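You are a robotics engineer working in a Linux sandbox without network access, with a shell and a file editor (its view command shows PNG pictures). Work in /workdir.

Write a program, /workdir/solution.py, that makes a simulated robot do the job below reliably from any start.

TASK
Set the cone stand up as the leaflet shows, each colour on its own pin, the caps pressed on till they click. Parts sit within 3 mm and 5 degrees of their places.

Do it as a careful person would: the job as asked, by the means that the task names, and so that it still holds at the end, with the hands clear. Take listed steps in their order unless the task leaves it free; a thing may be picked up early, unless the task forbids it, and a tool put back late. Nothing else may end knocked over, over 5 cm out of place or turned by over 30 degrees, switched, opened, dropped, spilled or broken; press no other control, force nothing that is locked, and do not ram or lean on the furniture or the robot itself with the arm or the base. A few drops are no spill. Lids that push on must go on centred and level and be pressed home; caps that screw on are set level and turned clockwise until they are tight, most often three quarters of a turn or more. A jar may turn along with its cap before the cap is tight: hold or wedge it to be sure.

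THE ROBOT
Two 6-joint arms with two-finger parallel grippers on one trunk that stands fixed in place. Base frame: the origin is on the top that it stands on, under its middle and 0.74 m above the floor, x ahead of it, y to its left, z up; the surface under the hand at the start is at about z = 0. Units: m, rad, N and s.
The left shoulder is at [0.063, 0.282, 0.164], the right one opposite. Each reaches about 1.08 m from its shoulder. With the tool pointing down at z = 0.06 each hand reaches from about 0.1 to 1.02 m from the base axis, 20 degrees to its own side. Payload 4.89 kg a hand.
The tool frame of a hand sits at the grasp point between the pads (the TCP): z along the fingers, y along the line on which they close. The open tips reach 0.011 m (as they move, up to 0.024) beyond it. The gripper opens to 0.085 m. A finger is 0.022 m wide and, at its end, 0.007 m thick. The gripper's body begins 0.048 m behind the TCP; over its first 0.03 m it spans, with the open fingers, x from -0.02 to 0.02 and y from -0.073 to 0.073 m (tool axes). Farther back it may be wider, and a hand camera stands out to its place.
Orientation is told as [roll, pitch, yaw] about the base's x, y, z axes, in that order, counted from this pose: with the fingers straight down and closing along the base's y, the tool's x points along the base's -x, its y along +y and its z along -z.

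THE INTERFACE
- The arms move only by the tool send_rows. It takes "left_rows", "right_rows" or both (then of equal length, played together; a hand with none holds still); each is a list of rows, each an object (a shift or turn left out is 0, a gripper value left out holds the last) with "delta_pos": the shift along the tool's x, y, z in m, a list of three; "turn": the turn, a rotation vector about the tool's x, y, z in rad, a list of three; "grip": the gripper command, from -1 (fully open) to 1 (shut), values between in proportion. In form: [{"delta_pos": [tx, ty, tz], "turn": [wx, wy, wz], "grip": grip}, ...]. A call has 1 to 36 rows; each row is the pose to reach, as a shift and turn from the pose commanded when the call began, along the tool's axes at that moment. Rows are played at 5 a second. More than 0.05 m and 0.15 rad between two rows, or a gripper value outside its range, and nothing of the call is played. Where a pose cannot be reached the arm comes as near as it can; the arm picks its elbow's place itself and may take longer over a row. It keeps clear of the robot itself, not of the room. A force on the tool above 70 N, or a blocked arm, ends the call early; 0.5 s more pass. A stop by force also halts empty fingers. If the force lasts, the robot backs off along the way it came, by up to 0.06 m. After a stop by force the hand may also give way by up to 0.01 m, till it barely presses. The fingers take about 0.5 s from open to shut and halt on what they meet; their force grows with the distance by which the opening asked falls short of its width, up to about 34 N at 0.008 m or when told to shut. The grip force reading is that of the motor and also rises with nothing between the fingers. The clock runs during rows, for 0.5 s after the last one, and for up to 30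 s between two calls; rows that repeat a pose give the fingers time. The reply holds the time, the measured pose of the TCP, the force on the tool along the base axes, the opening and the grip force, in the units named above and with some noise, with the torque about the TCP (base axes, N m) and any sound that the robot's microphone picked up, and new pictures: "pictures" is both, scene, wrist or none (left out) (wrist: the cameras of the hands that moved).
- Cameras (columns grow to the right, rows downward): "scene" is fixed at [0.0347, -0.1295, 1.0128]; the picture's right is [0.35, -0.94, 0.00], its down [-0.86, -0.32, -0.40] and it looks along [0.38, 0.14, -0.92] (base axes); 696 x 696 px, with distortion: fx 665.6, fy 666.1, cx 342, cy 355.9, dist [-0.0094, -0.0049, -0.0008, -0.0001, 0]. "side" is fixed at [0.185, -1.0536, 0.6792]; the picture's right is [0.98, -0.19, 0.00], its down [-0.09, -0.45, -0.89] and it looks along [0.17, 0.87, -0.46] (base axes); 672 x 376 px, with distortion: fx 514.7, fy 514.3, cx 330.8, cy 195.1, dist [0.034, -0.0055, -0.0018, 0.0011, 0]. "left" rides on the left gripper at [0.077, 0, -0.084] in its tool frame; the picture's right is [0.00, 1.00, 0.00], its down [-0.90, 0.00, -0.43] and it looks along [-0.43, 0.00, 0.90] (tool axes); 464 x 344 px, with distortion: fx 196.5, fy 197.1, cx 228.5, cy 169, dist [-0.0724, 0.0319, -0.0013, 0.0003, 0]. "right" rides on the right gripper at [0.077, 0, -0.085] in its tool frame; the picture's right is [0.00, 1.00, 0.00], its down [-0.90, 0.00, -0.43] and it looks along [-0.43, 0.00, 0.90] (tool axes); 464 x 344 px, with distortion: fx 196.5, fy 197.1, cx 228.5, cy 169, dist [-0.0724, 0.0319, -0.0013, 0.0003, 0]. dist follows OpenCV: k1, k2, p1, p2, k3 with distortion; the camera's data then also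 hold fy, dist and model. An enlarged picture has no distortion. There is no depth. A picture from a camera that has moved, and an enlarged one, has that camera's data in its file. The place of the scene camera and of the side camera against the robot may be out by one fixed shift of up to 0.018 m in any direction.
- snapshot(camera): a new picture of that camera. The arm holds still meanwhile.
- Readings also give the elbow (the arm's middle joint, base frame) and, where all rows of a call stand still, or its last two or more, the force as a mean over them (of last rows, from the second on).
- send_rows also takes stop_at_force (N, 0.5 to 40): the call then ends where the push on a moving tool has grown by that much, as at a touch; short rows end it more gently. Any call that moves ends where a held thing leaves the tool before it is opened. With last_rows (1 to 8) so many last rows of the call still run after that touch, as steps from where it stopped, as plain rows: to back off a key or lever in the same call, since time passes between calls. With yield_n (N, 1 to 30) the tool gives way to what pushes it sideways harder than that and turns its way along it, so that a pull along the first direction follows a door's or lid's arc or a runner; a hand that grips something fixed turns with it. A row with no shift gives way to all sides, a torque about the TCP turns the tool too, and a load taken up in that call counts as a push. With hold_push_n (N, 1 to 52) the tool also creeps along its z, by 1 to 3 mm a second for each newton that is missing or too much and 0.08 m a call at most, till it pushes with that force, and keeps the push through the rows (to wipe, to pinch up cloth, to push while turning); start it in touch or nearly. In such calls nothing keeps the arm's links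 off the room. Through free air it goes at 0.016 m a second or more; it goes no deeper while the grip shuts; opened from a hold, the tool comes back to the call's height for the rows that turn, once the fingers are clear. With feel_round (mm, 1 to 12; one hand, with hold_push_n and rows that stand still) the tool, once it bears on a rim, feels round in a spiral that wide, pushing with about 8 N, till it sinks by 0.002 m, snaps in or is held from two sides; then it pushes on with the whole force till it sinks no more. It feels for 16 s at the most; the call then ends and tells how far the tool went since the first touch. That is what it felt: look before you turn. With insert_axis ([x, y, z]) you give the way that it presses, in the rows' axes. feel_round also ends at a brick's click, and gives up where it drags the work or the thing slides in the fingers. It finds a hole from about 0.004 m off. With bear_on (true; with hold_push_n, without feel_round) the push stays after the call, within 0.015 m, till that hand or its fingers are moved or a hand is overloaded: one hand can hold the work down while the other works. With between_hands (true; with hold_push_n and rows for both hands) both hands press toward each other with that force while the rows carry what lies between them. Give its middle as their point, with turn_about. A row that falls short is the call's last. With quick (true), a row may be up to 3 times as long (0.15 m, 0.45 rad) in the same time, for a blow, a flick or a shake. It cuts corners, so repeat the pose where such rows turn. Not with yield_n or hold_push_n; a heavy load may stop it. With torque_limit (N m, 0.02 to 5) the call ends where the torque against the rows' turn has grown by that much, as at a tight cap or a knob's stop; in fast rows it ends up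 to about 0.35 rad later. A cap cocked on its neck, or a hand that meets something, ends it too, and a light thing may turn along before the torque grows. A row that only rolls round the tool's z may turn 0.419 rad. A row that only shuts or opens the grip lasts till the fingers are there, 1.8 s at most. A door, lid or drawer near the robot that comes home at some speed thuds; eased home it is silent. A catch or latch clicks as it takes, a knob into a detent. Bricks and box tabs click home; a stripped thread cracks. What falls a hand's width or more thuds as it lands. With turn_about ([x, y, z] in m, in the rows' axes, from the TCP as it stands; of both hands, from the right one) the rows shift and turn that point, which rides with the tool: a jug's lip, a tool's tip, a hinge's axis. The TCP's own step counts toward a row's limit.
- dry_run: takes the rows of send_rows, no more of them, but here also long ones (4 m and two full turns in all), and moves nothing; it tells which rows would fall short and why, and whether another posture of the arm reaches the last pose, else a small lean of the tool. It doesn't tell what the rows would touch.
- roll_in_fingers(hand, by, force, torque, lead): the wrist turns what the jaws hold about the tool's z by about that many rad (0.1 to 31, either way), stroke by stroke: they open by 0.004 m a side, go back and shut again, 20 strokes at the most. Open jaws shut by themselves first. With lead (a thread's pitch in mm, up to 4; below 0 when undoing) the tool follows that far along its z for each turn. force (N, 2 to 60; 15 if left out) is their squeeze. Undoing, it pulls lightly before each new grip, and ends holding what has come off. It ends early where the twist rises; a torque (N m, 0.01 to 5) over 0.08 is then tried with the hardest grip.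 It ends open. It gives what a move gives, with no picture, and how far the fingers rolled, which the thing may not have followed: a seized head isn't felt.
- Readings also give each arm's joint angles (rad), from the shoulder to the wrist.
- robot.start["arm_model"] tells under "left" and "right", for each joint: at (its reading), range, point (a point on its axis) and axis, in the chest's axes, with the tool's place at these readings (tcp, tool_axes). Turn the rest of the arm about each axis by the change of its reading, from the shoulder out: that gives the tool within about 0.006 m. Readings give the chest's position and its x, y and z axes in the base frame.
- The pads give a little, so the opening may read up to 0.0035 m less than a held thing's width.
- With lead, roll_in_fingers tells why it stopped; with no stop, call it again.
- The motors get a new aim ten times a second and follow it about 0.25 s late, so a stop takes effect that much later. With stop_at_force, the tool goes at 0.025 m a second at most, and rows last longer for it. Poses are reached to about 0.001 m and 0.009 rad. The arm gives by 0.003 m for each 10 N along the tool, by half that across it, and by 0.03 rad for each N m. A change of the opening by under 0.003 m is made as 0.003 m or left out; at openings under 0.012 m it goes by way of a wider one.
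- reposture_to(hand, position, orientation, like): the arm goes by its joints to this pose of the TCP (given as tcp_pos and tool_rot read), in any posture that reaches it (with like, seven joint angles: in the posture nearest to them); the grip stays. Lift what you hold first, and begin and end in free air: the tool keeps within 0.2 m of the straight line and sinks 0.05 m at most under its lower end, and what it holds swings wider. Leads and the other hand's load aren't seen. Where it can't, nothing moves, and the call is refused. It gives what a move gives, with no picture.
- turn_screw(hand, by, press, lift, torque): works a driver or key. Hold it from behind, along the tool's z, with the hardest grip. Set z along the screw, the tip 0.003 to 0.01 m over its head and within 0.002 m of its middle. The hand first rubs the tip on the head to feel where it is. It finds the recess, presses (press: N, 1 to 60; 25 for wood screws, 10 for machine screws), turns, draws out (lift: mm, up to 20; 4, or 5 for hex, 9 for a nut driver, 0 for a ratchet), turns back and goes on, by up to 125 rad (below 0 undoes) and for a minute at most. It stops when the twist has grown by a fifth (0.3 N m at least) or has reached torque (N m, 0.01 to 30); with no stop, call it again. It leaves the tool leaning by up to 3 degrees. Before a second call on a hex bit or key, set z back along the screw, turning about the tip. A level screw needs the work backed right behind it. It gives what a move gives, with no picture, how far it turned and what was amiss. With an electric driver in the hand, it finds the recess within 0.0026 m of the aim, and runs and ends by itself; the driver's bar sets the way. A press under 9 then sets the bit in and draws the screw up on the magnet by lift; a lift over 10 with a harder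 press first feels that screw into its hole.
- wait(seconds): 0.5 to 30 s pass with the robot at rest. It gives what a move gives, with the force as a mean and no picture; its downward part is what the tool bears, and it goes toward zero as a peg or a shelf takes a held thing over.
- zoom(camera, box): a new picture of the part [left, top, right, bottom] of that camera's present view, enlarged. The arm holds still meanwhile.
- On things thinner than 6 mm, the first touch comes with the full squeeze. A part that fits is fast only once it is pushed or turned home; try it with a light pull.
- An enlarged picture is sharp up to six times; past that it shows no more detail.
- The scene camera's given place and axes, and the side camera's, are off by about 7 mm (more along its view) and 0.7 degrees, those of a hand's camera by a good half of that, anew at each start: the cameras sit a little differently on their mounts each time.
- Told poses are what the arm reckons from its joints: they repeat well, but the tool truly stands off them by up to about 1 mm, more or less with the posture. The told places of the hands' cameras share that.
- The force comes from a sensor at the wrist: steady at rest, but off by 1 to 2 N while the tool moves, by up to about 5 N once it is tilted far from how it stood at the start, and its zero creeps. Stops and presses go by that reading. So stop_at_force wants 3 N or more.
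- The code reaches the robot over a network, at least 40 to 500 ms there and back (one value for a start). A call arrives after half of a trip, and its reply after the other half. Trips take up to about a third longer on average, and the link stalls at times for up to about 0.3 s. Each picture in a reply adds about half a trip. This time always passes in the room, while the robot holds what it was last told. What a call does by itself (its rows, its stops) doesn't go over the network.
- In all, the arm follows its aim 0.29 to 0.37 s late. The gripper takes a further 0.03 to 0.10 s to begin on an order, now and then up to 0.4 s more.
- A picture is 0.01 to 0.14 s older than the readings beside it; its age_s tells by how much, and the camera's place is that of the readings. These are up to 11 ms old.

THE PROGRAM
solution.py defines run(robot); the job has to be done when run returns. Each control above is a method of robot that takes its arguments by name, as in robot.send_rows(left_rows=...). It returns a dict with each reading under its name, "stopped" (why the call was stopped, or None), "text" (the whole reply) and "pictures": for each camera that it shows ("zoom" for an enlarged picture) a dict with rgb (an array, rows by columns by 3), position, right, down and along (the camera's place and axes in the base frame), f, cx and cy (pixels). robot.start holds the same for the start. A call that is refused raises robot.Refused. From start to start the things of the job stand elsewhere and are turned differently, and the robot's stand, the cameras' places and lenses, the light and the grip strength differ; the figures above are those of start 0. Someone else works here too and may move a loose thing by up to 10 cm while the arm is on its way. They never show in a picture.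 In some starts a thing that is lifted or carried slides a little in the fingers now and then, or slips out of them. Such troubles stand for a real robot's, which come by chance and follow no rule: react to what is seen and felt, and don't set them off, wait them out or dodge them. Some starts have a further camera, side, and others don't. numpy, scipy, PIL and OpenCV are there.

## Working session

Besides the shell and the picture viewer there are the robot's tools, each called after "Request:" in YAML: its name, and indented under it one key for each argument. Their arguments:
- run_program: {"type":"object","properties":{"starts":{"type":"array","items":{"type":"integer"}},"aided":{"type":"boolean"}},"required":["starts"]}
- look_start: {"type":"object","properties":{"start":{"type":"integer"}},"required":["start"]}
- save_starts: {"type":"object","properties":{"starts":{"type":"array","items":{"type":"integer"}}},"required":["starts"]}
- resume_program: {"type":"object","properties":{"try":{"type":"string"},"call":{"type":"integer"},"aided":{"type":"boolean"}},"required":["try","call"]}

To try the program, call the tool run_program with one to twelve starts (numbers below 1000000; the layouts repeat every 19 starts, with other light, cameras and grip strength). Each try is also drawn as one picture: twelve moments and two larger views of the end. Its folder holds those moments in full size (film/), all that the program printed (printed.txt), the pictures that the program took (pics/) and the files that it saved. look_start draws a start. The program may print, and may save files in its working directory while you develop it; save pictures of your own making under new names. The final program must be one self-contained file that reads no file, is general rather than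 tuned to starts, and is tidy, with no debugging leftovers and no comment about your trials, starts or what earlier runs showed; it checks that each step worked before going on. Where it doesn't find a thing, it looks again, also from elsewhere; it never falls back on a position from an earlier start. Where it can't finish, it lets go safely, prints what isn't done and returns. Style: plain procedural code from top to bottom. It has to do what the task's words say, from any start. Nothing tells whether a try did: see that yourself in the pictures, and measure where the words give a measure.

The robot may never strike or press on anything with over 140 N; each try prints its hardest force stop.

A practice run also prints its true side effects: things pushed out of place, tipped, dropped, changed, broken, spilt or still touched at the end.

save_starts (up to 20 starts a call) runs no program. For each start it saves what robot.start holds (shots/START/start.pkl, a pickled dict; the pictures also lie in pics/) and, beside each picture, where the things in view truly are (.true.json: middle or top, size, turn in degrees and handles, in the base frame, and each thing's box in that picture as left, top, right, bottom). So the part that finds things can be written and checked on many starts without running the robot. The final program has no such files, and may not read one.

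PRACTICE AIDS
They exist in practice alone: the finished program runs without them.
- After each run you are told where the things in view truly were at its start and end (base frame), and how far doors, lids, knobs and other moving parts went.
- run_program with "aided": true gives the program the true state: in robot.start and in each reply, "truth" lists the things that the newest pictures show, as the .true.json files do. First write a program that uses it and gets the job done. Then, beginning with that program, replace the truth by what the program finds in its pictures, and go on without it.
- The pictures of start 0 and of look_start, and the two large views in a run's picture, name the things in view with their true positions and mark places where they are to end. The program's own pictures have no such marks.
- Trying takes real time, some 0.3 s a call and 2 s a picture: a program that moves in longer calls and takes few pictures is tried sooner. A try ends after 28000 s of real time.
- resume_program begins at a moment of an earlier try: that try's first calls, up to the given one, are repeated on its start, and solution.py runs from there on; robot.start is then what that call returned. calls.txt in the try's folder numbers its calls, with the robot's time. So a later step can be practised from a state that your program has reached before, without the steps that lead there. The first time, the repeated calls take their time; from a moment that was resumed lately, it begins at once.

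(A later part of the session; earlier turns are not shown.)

```bash
cd /workdir && sed -n 105,187p src/45_*; sed -n 1,16p src/50_*; cat src/55_*
```

```text
def route_cost(job, hand, legs):
    """The length of a route, weighed by its risk and by how low it sweeps over the table."""
    joints = np.vstack([joints_for(job, hand, tool(job, hand))] + legs)
    joints = np.vstack([np.linspace(first, last, 2, endpoint=False) for first, last in zip(joints, joints[1:])])
    steps = np.abs(np.diff(joints, axis=0, append=joints[-1:])).max(axis=1)
    if not steps.max() < 0.5:
        return np.inf
    centres, radii = arm_spheres(job, hand, joints)
    gaps = np.c_[room_gaps(job, joints, centres, radii),
                 sphere_gaps(centres, radii, *standing_spheres(job, OTHER[hand])) - 0.01]
    gaps = gaps + (0.0015 - gaps[0]).clip(0)
    lowest = (centres[:, HAND:, 2] - radii[HAND:]).min(axis=1)
    sweep = np.linalg.norm(np.diff(centres[:, HAND:, :2], axis=0, append=centres[-1:, HAND:, :2]), axis=-1).max(axis=1)
    hazard = risk(gaps)
    return steps @ (1 + 25 * hazard) + BLOCKED * (hazard.max() >= BLOCKED) + 400 * sweep @ (0.17 - lowest).clip(0)


def routes(job, hand, goal, vias):
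    """Ways to a goal: straight up, swinging across by one of some postures, and straight down."""
    start = tool(job, hand)
    rises = {tuple(round(max(0.0, height - end[2, 3]), 3) for end in (start, goal))
             for height in (0, 0.22, 0.3, 0.38, 0.46, 0.56)}
    for (up, down), via in itertools.product(sorted(rises), vias):
        climb = joints_for(job, hand, line(start, shifted(start, up * UP)))
        drop = joints_for(job, hand, [shifted(goal, down * UP)] + line(shifted(goal, down * UP), goal))
        stops = np.vstack([climb[-1], *via, drop[0]])
        if np.isfinite(stops).all():
            across = [swing(job, hand, first, last) for first, last in zip(stops, stops[1:])]
            yield ([climb] if up else []) + across + ([drop[1:]] if down else [])


def travel(job, hand, goal, onward=()):
    """Takes the tool to a goal by a clear route, if it can go on from there through some more poses."""
    middle = joints_for(job, hand, [tool(job, hand), goal]).mean(axis=0)
    way_back = job["trail"][hand][::-3]
    rated = []
    for vias in ([()], [[parking] for parking in parkings(job, hand)[:4]],
                 [way_back[:count] for count in range(2, len(way_back) + 1, 2)],
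                 [[middle + job["random"].normal(0, 0.45, 6)] for _ in range(25)]):
        rated += [(route_cost(job, hand, legs), legs) for legs in routes(job, hand, goal, vias)]
        rated.sort(key=lambda entry: entry[0])
        if rated and rated[0][0] < 25:
            break
    for cost, legs in rated[:4]:
        postures, legs = np.vstack(legs), [arm_chain(job, hand, leg)[0] for leg in legs]
        if cost < BLOCKED and in_reach(job, hand, [*np.vstack(legs), *onward]):
            job["trail"][hand] = postures
            for leg in legs:
                if play(job, hand, leg) or gap(tool(job, hand), leg[-1])[0] > 0.015:
                    raise Setback(f"the {hand} arm was held up")
            return True
    return False


def make_room(job, hand, tools):
    """Parks the other arm clear of where a hand is to work."""
    other = OTHER[hand]
    postures = parkings(job, other)
    working = arm_spheres(job, hand, joints_for(job, hand, [tools[0], tools[-1]]))
    centres, radii = arm_spheres(job, other, postures)
    apart = np.array([sphere_gaps(*working, parked, radii).min() for parked in centres])
    away = np.abs(postures - joints_for(job, other, tool(job, other))).max(axis=1)
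    merit = apart.clip(None, 0.09) - 0.01 * away - 0.005 * np.abs(postures[:, 0])
    merit -= 0.05 * risk(room_gaps(job, postures, centres, radii))
    for index in np.argsort(-merit)[:4]:
        if apart[index] > 0.01 and (away[index] < 0.05 or travel(job, other, arm_chain(job, other, postures[index])[0][0])):
            return True
    return False


def park(job, hand):
    """Takes a hand up and away from the work; tells whether there was a way."""
    return any(travel(job, hand, goal) for goal in arm_chain(job, hand, parkings(job, hand)[:4])[0])


def go_to(job, hand, tools):
    """Brings a hand to the first of a run of poses; tells whether there was a way."""
    if make_room(job, hand, tools) and travel(job, hand, tools[0], tools[1:]):
        return True
    return park(job, hand) and make_room(job, hand, tools) and travel(job, hand, tools[0], tools[1:])


# ---------------------------------------------------------------- pictures

CAMERA_MOUNT = pose((0.077, 0, -0.0843), np.array([[0, -0.9028, -0.4301], [1, 0, 0], [0, -0.4301, 0.9028]]))

USUAL_WOOD = np.array([0.18, -0.33, 4.6])

# Log of red and of blue over green, counted from the table's wood: lowest and highest.
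TINTS = {"wood": ((-0.10, -0.14), (0.09, 0.11)), "grey": ((-0.36, 0.13), (-0.06, 0.48)),
         "orange": ((0.13, -1.4), (0.62, -0.04)), "red": ((0.45, 0.0), (1.6, 0.6)),
         "teal": ((-1.8, 0.0), (-0.5, 0.6)), "yellow": ((-0.22, -1.7), (0.13, -0.38))}


def camera_pose(job, picture):
    return picture["told"] @ job["camera_fix"][picture["hand"]]


# ---------------------------------------------------------------- finding things

MAP_STEP = 0.003
MAP_X, MAP_Y = np.arange(-0.05, 0.9, MAP_STEP), np.arange(-0.7, 0.8, MAP_STEP)

# Length, width and height of the flat pale top by which a part is found.
SLABS = {"base": (0.25, 0.13, 0.018), "guide": (0.19, 0.025, 0.028), "mast": (0.25, 0.012, 0.012),
         "leaflet": (0.42, 0.19, 0.0)}


def ground_share(job, pictures, images, masks, height):
    """A map of a level plane: of the pictures that show each spot, the share in which it is marked."""
    spots = np.stack(np.meshgrid(MAP_X, MAP_Y, [height], indexing="ij"), axis=-1)[:, :, 0]
    votes = np.array([look_up(job, picture, mask * (1 + image), spots)
                      for picture, image, mask in zip(pictures, images, masks)])
    seen = (votes > 0).sum(axis=0)
    return ((votes == 2).sum(axis=0) / np.maximum(seen, 1)).astype(np.float32), seen > 0


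def find_walls(job, pictures):
    """The table ends at the walls ahead and on the left."""
    wood, _ = ground_share(job, pictures, [colours(job, p)["wood"] for p in pictures],
                           [~robot_mask(job, p) for p in pictures], 0.0)
    table = cv2.morphologyEx((wood > 0.3).astype(np.uint8), cv2.MORPH_OPEN, np.ones((9, 9), np.uint8))
    rows, columns = np.flatnonzero(table.sum(axis=1) > 30), np.flatnonzero(table.sum(axis=0) > 30)
    if len(rows) and len(columns):
        job["walls"] = np.array([MAP_X[rows[-1]], MAP_Y[columns[-1]]])


def slab_guesses(job, part, pictures, allowed):
    """Places and directions where a pale oblong of a part's size stands out from the table."""
    length, width, height = SLABS[part["kind"]]
    free = [free_mask(job, picture, part) & table_mask(job, picture) for picture in pictures]
    if part["kind"] == "leaflet":
        wood, seen = ground_share(job, pictures, [colours(job, p)["wood"] for p in pictures], free, height)
        share = (wood == 0).astype(np.float32)
    else:
        if any(other["seat"] for other in job["parts"]):
            free = [mask & (colours(job, p)["pale"] | colours(job, p)["wood"]) for mask, p in zip(free, pictures)]
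        share, seen = ground_share(job, pictures, [colours(job, p)["pale"] for p in pictures], free, height)
    signed = np.where(seen, 2 * share - 1, 0).astype(np.float32)
    span = np.arange(-int(0.6 * np.hypot(length, width) / MAP_STEP), int(0.6 * np.hypot(length, width) / MAP_STEP) + 1)
    x, y = np.meshgrid(span * MAP_STEP, span * MAP_STEP, indexing="ij")
    best, best_yaw = np.full(signed.shape, -2.0), np.zeros(signed.shape)
    for yaw in np.radians(np.arange(0, 180, 2 if width < 0.02 else 4)):
        outside = np.maximum(np.abs(x * np.cos(yaw) + y * np.sin(yaw)) - length / 2,
                             np.abs(y * np.cos(yaw) - x * np.sin(yaw)) - width / 2)
        inner, rim = outside <= 0, (outside > 0.002) & (outside < 0.011)
        score = cv2.filter2D(signed, -1, (inner / inner.sum() - rim / rim.sum()).astype(np.float32) / 2,
                             borderType=cv2.BORDER_CONSTANT)
        best_yaw[score > best] = yaw
        best = np.maximum(best, score)
    spots = np.stack(np.meshgrid(MAP_X, MAP_Y, indexing="ij"), axis=-1)
    best[~allowed(spots)] = -2
    for _ in range(2):
        peak = np.unravel_index(best.argmax(), best.shape)
        if best[peak] > 0.35:
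            yield (*spots[peak], best_yaw[peak])
        best[np.linalg.norm(spots - spots[peak], axis=-1) < 0.06] = -2


def blob_guesses(job, part, pictures, allowed):
    """Places and directions of patches of a part's colour that have about its size."""
    guesses = []
    for picture in pictures:
        mask = colours(job, picture)[part["colour"]] & free_mask(job, picture, part)
        mask = cv2.morphologyEx(mask.astype(np.uint8), cv2.MORPH_OPEN, np.ones((3, 3), np.uint8))
        for contour in cv2.findContours(mask, cv2.RETR_EXTERNAL, cv2.CHAIN_APPROX_NONE)[0]:
            moments = cv2.moments(contour)
            if moments["m00"] < 25:
                continue
            pixel = np.array([moments["m10"], moments["m01"]]) / moments["m00"]
            spot = on_plane(job, picture, pixel, MIDDLES[part["kind"]][2])
            if not allowed(spot[:2]):
                continue
            usual = silhouette(job, picture, part["model"], flat_pose(*spot[:2]) @ RESTS[part["kind"]][0]).sum()
            if 0.2 < moments["m00"] / max(usual, 1) < 4:
                guesses.append((abs(np.log(moments["m00"] / usual)), picture, pixel, contour[:, 0]))
    return [guess[1:] for guess in sorted(guesses, key=lambda guess: guess[0])]


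def starting_poses(job, part, pictures, allowed, fallen):
    """Poses from which to start matching a part's model."""
    rests = RESTS[part["kind"]] if fallen else RESTS[part["kind"]][:1]
    if part["kind"] in SLABS:
        for (x, y, yaw), rest, flip in itertools.product(slab_guesses(job, part, pictures, allowed), rests, (0, np.pi)):
            yield flat_pose(x, y, yaw + flip) @ rest
        if len(RESTS[part["kind"]]) == 1 and not (fallen and part["kind"] == "mast"):
            return
    tried = []
    for picture, pixel, contour in blob_guesses(job, part, pictures, allowed):
        for (index, rest), floor in itertools.product(enumerate(rests), (0, PLATE_TOP)):
            spot = on_plane(job, picture, pixel, floor + middle_of(part, rest)[2])
            on_plate = distance_to(MODELS["base"][:1], place(inverse(job["base"]["pose"]), spot * (1, 1, 0))) < 0.01
            if (floor and not on_plate) or any(index == done and np.linalg.norm(spot - other) < 0.008 for done, other in tried):
                continue
            tried.append((index, spot))
            longest = heading(np.linalg.svd(on_plane(job, picture, contour, spot[2]) - spot, full_matrices=False)[2][0])
            turns = 2 if part["kind"] in SLABS else 1 if abs(rest[2, 2]) > 0.99 else 12
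            for yaw in longest + 2 * np.pi * np.arange(turns) / turns:
                yield flat_pose(spot[0], spot[1], yaw, floor) @ rest


def propped_poses(job, part, picture, start):
    """Poses of a long part with its ends raised, all of which look alike in one picture."""
    flat = hunt(job, part, [picture], start, ON_TABLE, 0.006, 5)[0]
    eye, extent = camera_pose(job, picture)[:3, 3], np.ptp(corners_of(part["model"]), axis=0)
    ends = place(flat, MIDDLES[part["kind"]] + np.outer((-0.5, 0.5), extent * (extent == extent.max())))
    for heights in itertools.product((0, 0.018, 0.04, 0.065, 0.095), repeat=2):
        raised = ends + (eye - ends) * (heights / (eye[2] - ends[:, 2]))[:, None]
        rotation = aligning(ends[1] - ends[0], raised[1] - raised[0]) @ flat[:3, :3]
        yield pose(raised.mean(axis=0) - rotation @ MIDDLES[part["kind"]], rotation)


def search(job, part, pictures, near=None, within=0.13, fallen=False, hints=(), ruled_out=()):
    """Looks for a part in pictures, anywhere on the table or near a place; gives its pose or None."""
    def allowed(spots):
        free = np.all(spots < job["walls"], axis=-1) & (spots[..., 0] > -0.06) & (spots[..., 1] > -0.68)
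        for spot in ruled_out:
            free &= np.linalg.norm(spots - spot[:2], axis=-1) > 0.025
        return free if near is None else free & (np.linalg.norm(spots - near[:2], axis=-1) < within)

    def rate(at, support):
        sunk = place(at, corners_of(part["model"]))[:, 2].min() < -0.003
        if fallen and (sunk or room_round(job, part, outline(part, at)) < -0.004):
            return 0, 0, None
        alike, seen = likeness(job, part, pictures, at)
        if part["kind"] == "mast" and abs(at[2, 2]) > 0.9:
            alike = support - 0.2  # Upright, it mirrors the table, so its colour tells nothing.
        return alike * support * (alike > 0.5 and seen > 0.3 and support > 0.4), support, at

    starts = [(likeness(job, part, pictures, start)[0], start)
              for start in starting_poses(job, part, pictures, allowed, fallen)]
    starts = [start for alike, start in sorted(starts, key=lambda entry: -entry[0]) if alike > 0.25]
    reach = 0.025 if part["kind"] == "leaflet" else 0.006
    found = [(0, 0, None)]
    for start in [*hints, *starts[:12 if fallen else 4]]:
        found.append(rate(*hunt(job, part, pictures, start, ON_TABLE, reach, 5, 0.72)))
        if not fallen and found[-1][0] > 0.45:
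            break
    best = max(found, key=lambda entry: entry[0])
    if fallen and best[1] < 0.75:
        starts = [*hints, *starts[:3]]
        if part["kind"] in ("cone", "mast", "guide"):
            fits = [fit(job, part, pictures, at, UNBOUND, reach) for picture in pictures[:2] for start in starts[-4:]
                    for at in propped_poses(job, part, picture, start) if at[2, 2] < 0.9 or part["kind"] == "guide"]
            starts += [at for at, *_ in sorted(fits, key=lambda entry: -entry[1])[:3]]
        for start in starts:
            askew = rate(*hunt(job, part, pictures, start, UNBOUND, reach, 12, 0.75))
            best = askew if askew[0] > best[0] + 0.06 else best
    return best[2]


def find_clutter(job, pictures):
    """Marks the room taken by other things: spots through which no picture sees the table."""
    spots = np.stack(np.meshgrid(np.arange(0.0, job["walls"][0], 0.01), np.arange(-0.8, job["walls"][1], 0.01),
                                 np.arange(0.015, 0.29, 0.015), indexing="ij"), axis=-1).reshape(-1, 3)
    clear, filled = np.zeros(len(spots), bool), np.zeros(len(spots), int)
    for picture in pictures:
        usable = table_mask(job, picture) & ~taken_mask(job, picture)
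        other = (usable & ~colours(job, picture)["wood"]).astype(np.uint8)
        other = cv2.dilate(cv2.morphologyEx(other, cv2.MORPH_OPEN, np.ones((3, 3), np.uint8)), np.ones((5, 5), np.uint8))
        votes = look_up(job, picture, usable * (1 + other), spots)
        clear |= votes == 1
        filled += votes == 2
    spots = spots[~clear & (filled >= 2)]
    for part in known(job):
        spots = spots[distance_to(part["model"], place(inverse(part["pose"]), spots)) > 0.025]
    job["clutter"] = cKDTree(np.vstack([spots, -9 * UP]))
```

```bash
cd /workdir && cat src/60_* src/65_*
```

```text
# ---------------------------------------------------------------- looking

def camera_at(position, yaw, lean):
    """The tool pose that puts the hand's camera at a position."""
    rotation = tool_rotation(yaw, lean)
    return pose(position - rotation @ CAMERA_MOUNT[:3, 3], rotation)


def view_of(point, yaw, lean, distance):
    """The tool pose from which the hand's camera sees a point clear of the fingers."""
    sight = tool_rotation(yaw, lean) @ CAMERA_MOUNT[:3, :3] @ unit(np.array([0, -0.15, 1]))
    return camera_at(point - distance * sight, yaw, lean)


def look_from(job, hand, point, yaws, leans, distance):
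    """Takes a hand to the safest of some views of a point; tells whether it got to one."""
    views = np.array([view_of(point, yaw, np.radians(lean), distance) for yaw in yaws for lean in leans])
    costs = prospects(job, hand, views[:, None])
    return any(costs[index] < BLOCKED and go_to(job, hand, [views[index]]) for index in np.argsort(costs)[:3])


def overview(job):
    """Pictures of the whole table from high above it."""
    pictures = []
    for hand in HANDS:
        rise(job, hand, max(0.0, 0.39 - tool(job, hand)[2, 3]))
        glide(job, hand, pose((0.42, 0.29 * SIDE[hand], 0.42), TOOL_DOWN))
    for hand in HANDS:
        for x, y, yaw, lean in ((0.38, 0.27, 0, -5), (0.36, 0.27, 0, 25), (0.32, 0.05, -30, 25), (0.40, 0.05, 0, -5)):
            glide(job, hand, camera_at((x, y * SIDE[hand], 0.5), np.radians(yaw * SIDE[hand]), np.radians(lean)))
            pictures.append(photograph(job, hand))
        glide(job, hand, pose((0.42, 0.29 * SIDE[hand], 0.42), TOOL_DOWN))
    return pictures


def calibrate(job, pictures):
    """Finds where the cameras truly sit on their hands from their pictures of the base."""
    base = job["base"]
    for hand in HANDS:
        own = [picture for picture in pictures if picture["hand"] == hand]
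        if own:
            at = hunt(job, base, own, base["pose"], ON_TABLE, 0.006, 4)[0]
            for reach in (0.006, 0.002):
                at = fit(job, base, own, at, ON_TABLE, reach, calibrate=True)[0]
            set_pose(job, base, at)


def calibrate_closely(job, hand):
    pictures = []
    for yaw, lean in ((-2.1, 10), (-0.7, -20), (0.7, 15), (2.1, -15), (0, 30)):
        yaws = yaw - 0.5 * SIDE[hand] + np.array([0, -0.3, 0.3])
        if look_from(job, hand, middle_of(job["base"]) + 0.02 * UP, yaws, (lean, lean / 2), 0.3):
            pictures.append(portrait(job, hand, job["base"]))
    calibrate(job, pictures)


def take_stock(job, pictures):
    for part in job["parts"]:
        if part["pose"] is None:
            part["pose"] = search(job, part, pictures)
    find_clutter(job, pictures)


def survey(job):
    """Finds the walls, the parts and what else stands about, and calibrates the cameras."""
    base = job["base"]
    pictures = overview(job)
    find_walls(job, pictures)
    base["pose"] = search(job, base, pictures)
    for x, y in itertools.product((0.3, 0.5), (0.0, 0.25, -0.25)):
        if base["pose"] is None:
            pictures += views_round(job, np.array([x, y, 0]), 0.5)
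            base["pose"] = search(job, base, pictures)
    if base["pose"] is None:
        raise Setback("the base is not to be seen")
    calibrate(job, pictures)
    take_stock(job, pictures)
    if look_from(job, "right", np.array([0.36, -0.5, 0]), (0, 0.5, -0.5), (10, 20), 0.52):
        pictures.append(photograph(job, "right"))
        find_clutter(job, pictures)
    for hand in HANDS:
        calibrate_closely(job, hand)
    take_stock(job, pictures)


def measure(job, part, pictures, freedom=ON_TABLE, reach=0.003, tries=6, enough=0.8):
    """Refines a part's pose in pictures; tells whether it was there."""
    at, support = hunt(job, part, pictures, part["pose"], freedom, reach, tries, enough)
    if support > 0.65:
        set_pose(job, part, at)
    return support > 0.65


def eye_of(job, hand):
    return (tool(job, hand) @ CAMERA_MOUNT @ job["camera_fix"][hand])[:3, 3]


def swing_tip(job, mast, tip):
    """Notes that the held mast runs from between the pads to a point."""
    old, axis = mast["pose"][:3, 3], mast["pose"][:3, 2]
    pads = old + axis * (axis @ (place(tool(job, mast["hand"]), (0, 0, 0.013)) - old))
    set_pose(job, mast, pose(tip, aligning(axis, unit(pads - tip)) @ mast["pose"][:3, :3]))


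def measure_tip(job, mast):
    """Finds in which direction the held mast's lower end is seen; its distance is only told by touch.

    The mast is pictured against three backgrounds. It ends at the first edge across it that any of them shows.
    """
    hand, here, pictures = mast["hand"], tool(job, mast["hand"]), []
    for height in (0.036, 0.018, 0.0):
        play(job, hand, line(tool(job, hand), shifted(here, height * UP)))
        pictures.append(photograph(job, hand, mast["pose"][:3, 3], 0.04))
    last, along = pictures[-1], mast["pose"][:3, 2]
    pictures = [dict(last, smooth=picture["smooth"]) for picture in pictures]
    axes = np.c_[np.cross(here[:3, 1], along), here[:3, 1], along]
    freedom = block_diag(axes * (0, 0.0015, 0), axes * (0.015, 0.004, 0.01))
    measure(job, mast, pictures, freedom, tries=12)

    facing = max(place(mast["pose"], 0.006 * np.array([(1, 0, 0), (0, 1, 0), (-1, 0, 0), (0, -1, 0)])),
                 key=lambda point: point @ here[:3, 0])
    (end, inner), depths = project(job, last, [facing, facing + 0.01 * along])
    outward, offsets = unit(end - inner), np.arange(-140.0, 160.0)
    bands = np.vstack([profiles(picture, end[None], outward[None], offsets, 10) for picture in pictures])
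    slopes = np.linalg.norm(bands[:, 2:] - bands[:, :-2], axis=2).max(axis=0)
    first = np.argmax(slopes > 9)
    beyond = offsets[first + 1 + slopes[first:first + 6].argmax()] * depths[0] / last["f"]
    swing_tip(job, mast, mast["pose"][:3, 3] + beyond * camera_pose(job, last)[:3, :2] @ outward)
    return measure(job, mast, pictures, freedom, 0.001)


def measure_body(job, part):
    hand = part["hand"]
    axes = tool(job, hand)[:3, :3]
    firm = block_diag(axes * (0.001, 0.002, 0.001), axes * (0.015, 0.015, 0.015))
    at, support = hunt(job, part, [portrait(job, hand, part, 0.008)], part["pose"], firm, 0.002, 4)
    if support > 0.76:
        set_pose(job, part, at)
        return True
    loose = block_diag(axes * (0.005, 0.002, 0.007), axes * (0.04, 0.12, 0.04))
    return measure(job, part, [portrait(job, hand, part, 0.025)], loose, 0.003, 60)


def measure_load(job, part):
    """Finds how a part sits between the pads, where it may have slid or swivelled; else it is to be set down."""
    if not (measure_tip if part["kind"] == "mast" else measure_body)(job, part):
        part["direct"] = False
        raise Setback(f"the {name_of(part)} cannot be made out in the fingers")


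def refresh(job, pictures):
    """Drops what is known of loose parts that pictures show to be gone; tells whether there were any."""
    gone = False
    for part in known(job):
        if not part["hand"] and not part["seat"] and part["kind"] not in ("base", "leaflet"):
            alike, seen = likeness(job, part, pictures, part["pose"])
            if seen > 0.8 and alike < 0.3:
                lose(part)
                gone = True
    return gone


def views_round(job, point, distance, part=None):
    """Pictures of a place from two sides, by a hand that is free: wide ones, or of one part."""
    pictures = []
    for hand in sorted(HANDS, key=lambda hand: np.linalg.norm(job["feet"][hand] + (0.3, 0, 0) - point)):
        if len(pictures) < 2 and not load_of(job, hand):
            set_opening(job, hand, FULLY_OPEN)
            first = job["random"].uniform(-1.6, -0.6)
            for yaw in (first, first + 2.0):
                if look_from(job, hand, point, yaw + np.linspace(-0.6, 0.6, 5), (-10, 10), distance):
                    pictures.append(portrait(job, hand, part, 0.03) if part else photograph(job, hand))
    return pictures


def relocate(job, part, hints=()):
    """Looks for a part that is not where it was: first round that place, then all over the table."""
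    part["sought"] = True
    near = part["last_seen"] if part["last_seen"] is not None else np.array([0.3, 0, 0])
    spots = [np.array([x, y, 0.0]) for x in (0.15, 0.45) for y in (-0.4, -0.15, 0.1, 0.35)]
    pictures, ruled_out = [], []
    for spot in [near * (1, 1, 0)] + sorted(spots, key=lambda spot: np.linalg.norm(spot - near)):
        pictures = views_round(job, spot, 0.42) + pictures[:2]
        if not pictures:
            continue
        refresh(job, pictures[:2])
        rough = part["pose"] = search(job, part, pictures, spot, 0.35, True, hints, ruled_out)
        if rough is not None:
            ruled_out.append(middle_of(part))
            close = views_round(job, middle_of(part), 0.3, part)
            part["pose"] = search(job, part, close + pictures[:1], middle_of(part), 0.05, True, [*hints, rough])
            if part["pose"] is not None:
                return
    raise Setback(f"the {name_of(part)} is not to be seen")


def relocate_base(job):
    """Looks for the base, with all that is fitted to it, round the place where it was."""
    base = job["base"]
    for _ in range(3):
        pictures = views_round(job, middle_of(base), 0.45)
        at = search(job, base, pictures, middle_of(base), 0.16, hints=[base["pose"]]) if pictures else None
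        if at is not None:
            return set_pose(job, base, at)
    raise Setback("the base is not to be seen")


# ---------------------------------------------------------------- choosing hand and grip

# The height of a part's underside once it is home, and how far it travels on its pin or in its socket.
SEAT_HEIGHTS = {"holder": 0.018, "cone": 0.0222, "cap": 0.1352, "mast": 0.018, "guide": 0.243}
TRAVELS = {"holder": 0.128, "cone": 0.124, "cap": 0.011, "mast": 0.040, "guide": 0.025}
HOVER = 0.025
CLEAR_OF_PINS = 0.17
DRAG = 0.06


def both_ways(*grips):
    return [(sign * lean, *rest) for lean, *rest in grips for sign in (1, -1)]


# Ways to hold a part: the hand's lean and yaw on it in degrees, the height of the pads on its axis,
# their overlap and the width between them in mm, and a penalty. The later ones suit fallen parts.
GRIPS = {
    "holder": [(25, 0, 33, 11, 37, 0), (35, 0, 33, 11, 37, 0.15), (45, 0, 30, 11, 38, 0.3),
               (-45, 0, 30, 11, 38, 0.8), (-58, 0, 28, 11, 38, 1.0)]
              + both_ways((0, 0, 30, 11, 37, 1), (80, 0, 23, 11, 39, 1.5), (105, 0, 23, 11, 39, 1.5),
                          (135, 0, 6, 11, 50, 2), (160, 0, 6, 11, 50, 2.2)),
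    "cone": [(0, 0, 85, 11, 46, 0)]
            + both_ways((20, 0, 85, 11, 46, 0.2), (45, 0, 68, 11, 50, 0.4), (58, 0, 65, 11, 50, 0.7),
                        (75, 0, 62, 11, 51, 1.2), (96, 0, 58, 11, 52, 1.5), (115, 0, 50, 11, 54, 2),
                        (145, 0, 30, 11, 58, 2.5), (90, 0, 90, 11, 45, 2.5), (90, 0, 20, 11, 58, 2.5),
                        (60, 0, 109, 8, 22, 3)),
    "cap": [(0, 0, 6, 11, 32, 0)]
           + both_ways((20, 0, 6, 11, 32, 0.3), (45, 0, 6, 9, 32, 0.8), (58, 0, 6, 9, 32, 1.2),
                       (90, 0, 7, 9, 32, 2), (135, 0, 6, 9, 32, 2), (150, 0, 6, 9, 32, 2.2), (175, 0, 6, 9, 32, 2.5)),
    "mast": [(-45, 0, 130, 11, 12, 0), (-45, 0, 150, 11, 12, 0.1), (-45, 0, 170, 11, 12, 0.2),
             (-55, 0, 135, 11, 12, 0.15), (-35, 0, 135, 11, 12, 0.15), (-65, 0, 115, 11, 12, 2),
             (-45, 0, 195, 11, 12, 2.5)],
    "guide": [(0, 0, 28, 11, 25, 0), (20, 0, 28, 11, 25, 0.2), (-20, 0, 28, 11, 25, 0.3)]
             + both_ways((45, 0, 28, 11, 25, 0.8), (90, 90, 10, 10, 25, 1), (135, 90, 8, 7, 25, 2),
                         (175, 90, 8, 11, 25, 2.5)),
}


def seat_pose(job, seat):
    return job["base"]["pose"] @ pose((*seat["spot"], SEAT_HEIGHTS[seat["kind"]]))


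def column(at, height):
    """Poses straight down to a pose."""
    return np.array([shifted(at, share * height * UP) for share in (1, 0.8, 0.6, 0.4, 0.2, 0.1, 0)])


def from_above(at):
    """Whether a tool pose comes down on the table with its fingers roughly side by side."""
    return abs(at[2, 1]) < 0.55 and at[2, 2] < -0.45


def pad_height(at, width):
    """How high the lowest corner of the pads is."""
    return place(at, [(x, y, finger_tip(width)) for x in (-0.011, 0.011) for y in (-width / 2, width / 2)])[:, 2].min()


def floor_under(job, part):
    """The height of what a part lies on: the base's plate or the table."""
    spot = place(inverse(job["base"]["pose"]), middle_of(part) * (1, 1, 0) + 0.009 * UP)
    return PLATE_TOP * (distance_to(MODELS["base"][:1], spot) < 0)


def pick_height(job, part):
    return 0.15 if floor_under(job, part) else 0.1


def grasps(job, part, lean, yaw, height, overlap, width):
    """Tool poses that take a part where it is with one grip, each with the part's matching turn."""
    grip = (pose((0, 0, height / 1000), tool_rotation(*np.radians([yaw, lean])))
            @ pose((0, 0, overlap / 1000 - finger_tip(width / 1000))))
    for symmetry in symmetries(part["kind"]):
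        at = part["pose"] @ symmetry @ grip
        if from_above(at):
            yield shifted(at, max(0.0, floor_under(job, part) + 0.0015 - pad_height(at, width / 1000)) * UP), symmetry


def seat_options(job, part, hand, grip, width, seat):
    """Ways to bring a part in a grip to its seat, best first: risk, its turn there, and the tool's run."""
    kind, home = part["kind"], seat_pose(job, seat)
    turns = [symmetry for symmetry in symmetries(kind) if symmetry[2, 2] > 0]
    height = max(TRAVELS[kind] + HOVER, CLEAR_OF_PINS - home[2, 3])
    runs = np.array([column(home @ symmetry @ inverse(grip), height) for symmetry in turns])
    costs = prospects(job, hand, runs, hand_spheres(width + 0.012, part, grip), [part], "stand")
    costs += BLOCKED * (runs[:, 0, 2, 2] > 0.2)
    if kind == "mast":
        socket = place(home, [(x, y, TRAVELS[kind]) for x in (-0.01, 0.01) for y in (-0.01, 0.01)])
        for index, other in itertools.product(range(len(runs)), known(job, [part])):
            back = inverse(other["pose"])
            if other["seat"]:
                eye = place(back @ runs[index, 3], CAMERA_MOUNT[:3, 3])
                costs[index] += 3 * hidden_by(other["model"], eye, place(back, socket), 0.003).any()
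    return [(costs[index], turns[index], runs[index]) for index in np.argsort(costs) if costs[index] < BLOCKED]


def free_spots(job, part):
    """A few places on the table with room all round, not far from a part."""
    spots = np.array(list(itertools.product(np.arange(0.15, 0.6, 0.025), np.arange(-0.35, 0.4, 0.025), [0.015])))
    room = np.min([job["clutter"].query(spots)[0], (job["walls"] - spots[:, :2]).min(axis=1) - 0.05]
                  + [np.linalg.norm(spots - foot, axis=1) - 0.17 for foot in job["feet"].values()]
                  + [model_gaps(other["model"], other["pose"], spots[:, None], np.zeros(1))
                     for other in known(job, [part])], axis=0)
    merit = room.clip(None, 0.11) - 0.08 * np.linalg.norm(spots[:, :2] - middle_of(part)[:2], axis=1)
    chosen = []
    for spot in spots[np.argsort(-merit)]:
        if len(chosen) < 4 and all(np.linalg.norm(spot - other) > 0.08 for other in chosen):
            chosen.append(spot)
    return chosen


def table_options(job, part, hand, grip, width):
    """Ways to set a part in a grip down, upright if it can be: risk, its pose there, and the tool's run."""
    rests = [(rest @ flat_pose(0, 0, flip), 0) for rest in RESTS[part["kind"]] for flip in (0, np.pi)]
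    rests.append((resting(part["kind"], TOOL_DOWN @ grip[:3, :3]), 30))
    goals, penalties, spots = [], [], free_spots(job, part)
    for rest, penalty in rests:
        held = rest @ inverse(grip)
        drop = max(0.0, 0.0005 - pad_height(held, width))
        if from_above(held) and drop < 0.02:
            goals += [flat_pose(*spot[:2], yaw, drop) @ rest for spot in spots for yaw in TWELVE_WAYS]
            penalties += [penalty + 5 * (1 - rest[2, 2]) + 4 * abs(held[2, 1]) + 2000 * drop] * 12 * len(spots)
    if not goals:
        return []
    runs = np.array([column(goal @ inverse(grip), 0.08) for goal in goals])
    costs = prospects(job, hand, runs, hand_spheres(width + 0.016, part, grip), [part], "table") + penalties
    return [(costs[index], goals[index], runs[index]) for index in np.argsort(costs) if costs[index] < BLOCKED]


def pick_plans(job, part, seat):
    """Ways to take a part, best first: straight to its seat, or else to set it down the better way up."""
    picks = []
    for hand, (*grip, penalty) in itertools.product(HANDS, GRIPS[part["kind"]]):
        options, width = list(grasps(job, part, *grip)), grip[-1] / 1000
        if options:
            runs = np.array([column(at, pick_height(job, part)) for at, _ in options])
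            costs = prospects(job, hand, runs, hand_spheres(width + 0.02), [part], "table")
            costs += penalty + 4 * np.abs(runs[:, 0, 2, 1]) + job["random"].uniform(0, 0.02 + 0.15 * seat["steps"], len(costs))
            best = [{"cost": costs[index], "hand": hand, "run": runs[index], "turn": options[index][1], "width": width}
                    for index in np.argsort(costs)[:3] if costs[index] < BLOCKED]
            picks += [best] if best else []
    plans = []
    for direct in (True, False):
        for best in picks:
            hand, width = best[0]["hand"], best[0]["width"]
            grip = inverse(best[0]["run"][-1]) @ part["pose"] @ best[0]["turn"]
            onward = (seat_options(job, part, hand, grip, width, seat) if direct
                      else table_options(job, part, hand, grip, width))
            plans += [dict(plan, cost=plan["cost"] + cost + 4 * (not direct), direct=direct)
                      for plan in best for cost, *_ in onward[:1]]
        if plans and min(plan["cost"] for plan in plans) < 5:
            break
    return sorted(plans, key=lambda plan: plan["cost"])


def pulls(job, part):
    """Level shifts along which a part is free to slide, those that end in the open first."""
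    points, rated = outline(part, part["pose"]) + 0.002 * UP, []
    for yaw in np.arange(24) * np.pi / 12:
        shift = DRAG * np.array([np.cos(yaw), np.sin(yaw), 0])
        path = points + np.linspace(0, 1, 9)[:, None, None] * shift
        room = np.minimum(room_round(job, part, path), job["clutter"].query(path)[0].min(axis=1))
        raised = path[-1] * (1, 1, 0) + 0.06 * UP
        rated.append((np.mean(room_round(job, part, raised[:, None]).clip(0, 0.1)) + 10 * min(0, room.min() + 0.002), shift))
    return sorted(rated, key=lambda entry: -entry[0])


def drag_plans(job, part):
    """Ways to press shut fingertips on a part and pull it into the open, best first: cost, hand, run."""
    axis = place(part["pose"], np.array(LOAD_SPHERES[part["kind"]])[:, :3] / 1000)
    plans = []
    for merit, shift in pulls(job, part)[:5]:
        runs, penalties = [], []
        for spot, offset in itertools.product(axis[::len(axis) // 6 + 1], (0, 0.01)):
            plumb = (spot + offset * unit(shift)) * (1, 1, 0) + np.outer(np.arange(0.2, 0, -0.001), UP)
            top = plumb[distance_to(part["model"], place(inverse(part["pose"]), plumb)) < -0.002][:1]
            for point, yaw, lean in itertools.product(top, TWELVE_WAYS, (0, 0.45, 0.8)):
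                at = pose(point, tool_rotation(yaw, lean)) @ pose((0.011 * np.sign(lean), 0, -finger_tip(0)))
                runs.append(np.vstack([column(at, 0.12), [shifted(at, shift / 2), shifted(at, shift)]]))
                penalties.append(lean + 15 * np.linalg.norm((point - middle_of(part))[:2]))
        for hand in HANDS if runs else ():
            costs = prospects(job, hand, np.array(runs), hand_spheres(0), [part], "table") + penalties - 100 * merit
            plans += [(costs[index], hand, runs[index]) for index in np.argsort(costs)[:2] if costs[index] < BLOCKED / 2]
    return sorted(plans, key=lambda plan: plan[0])
```

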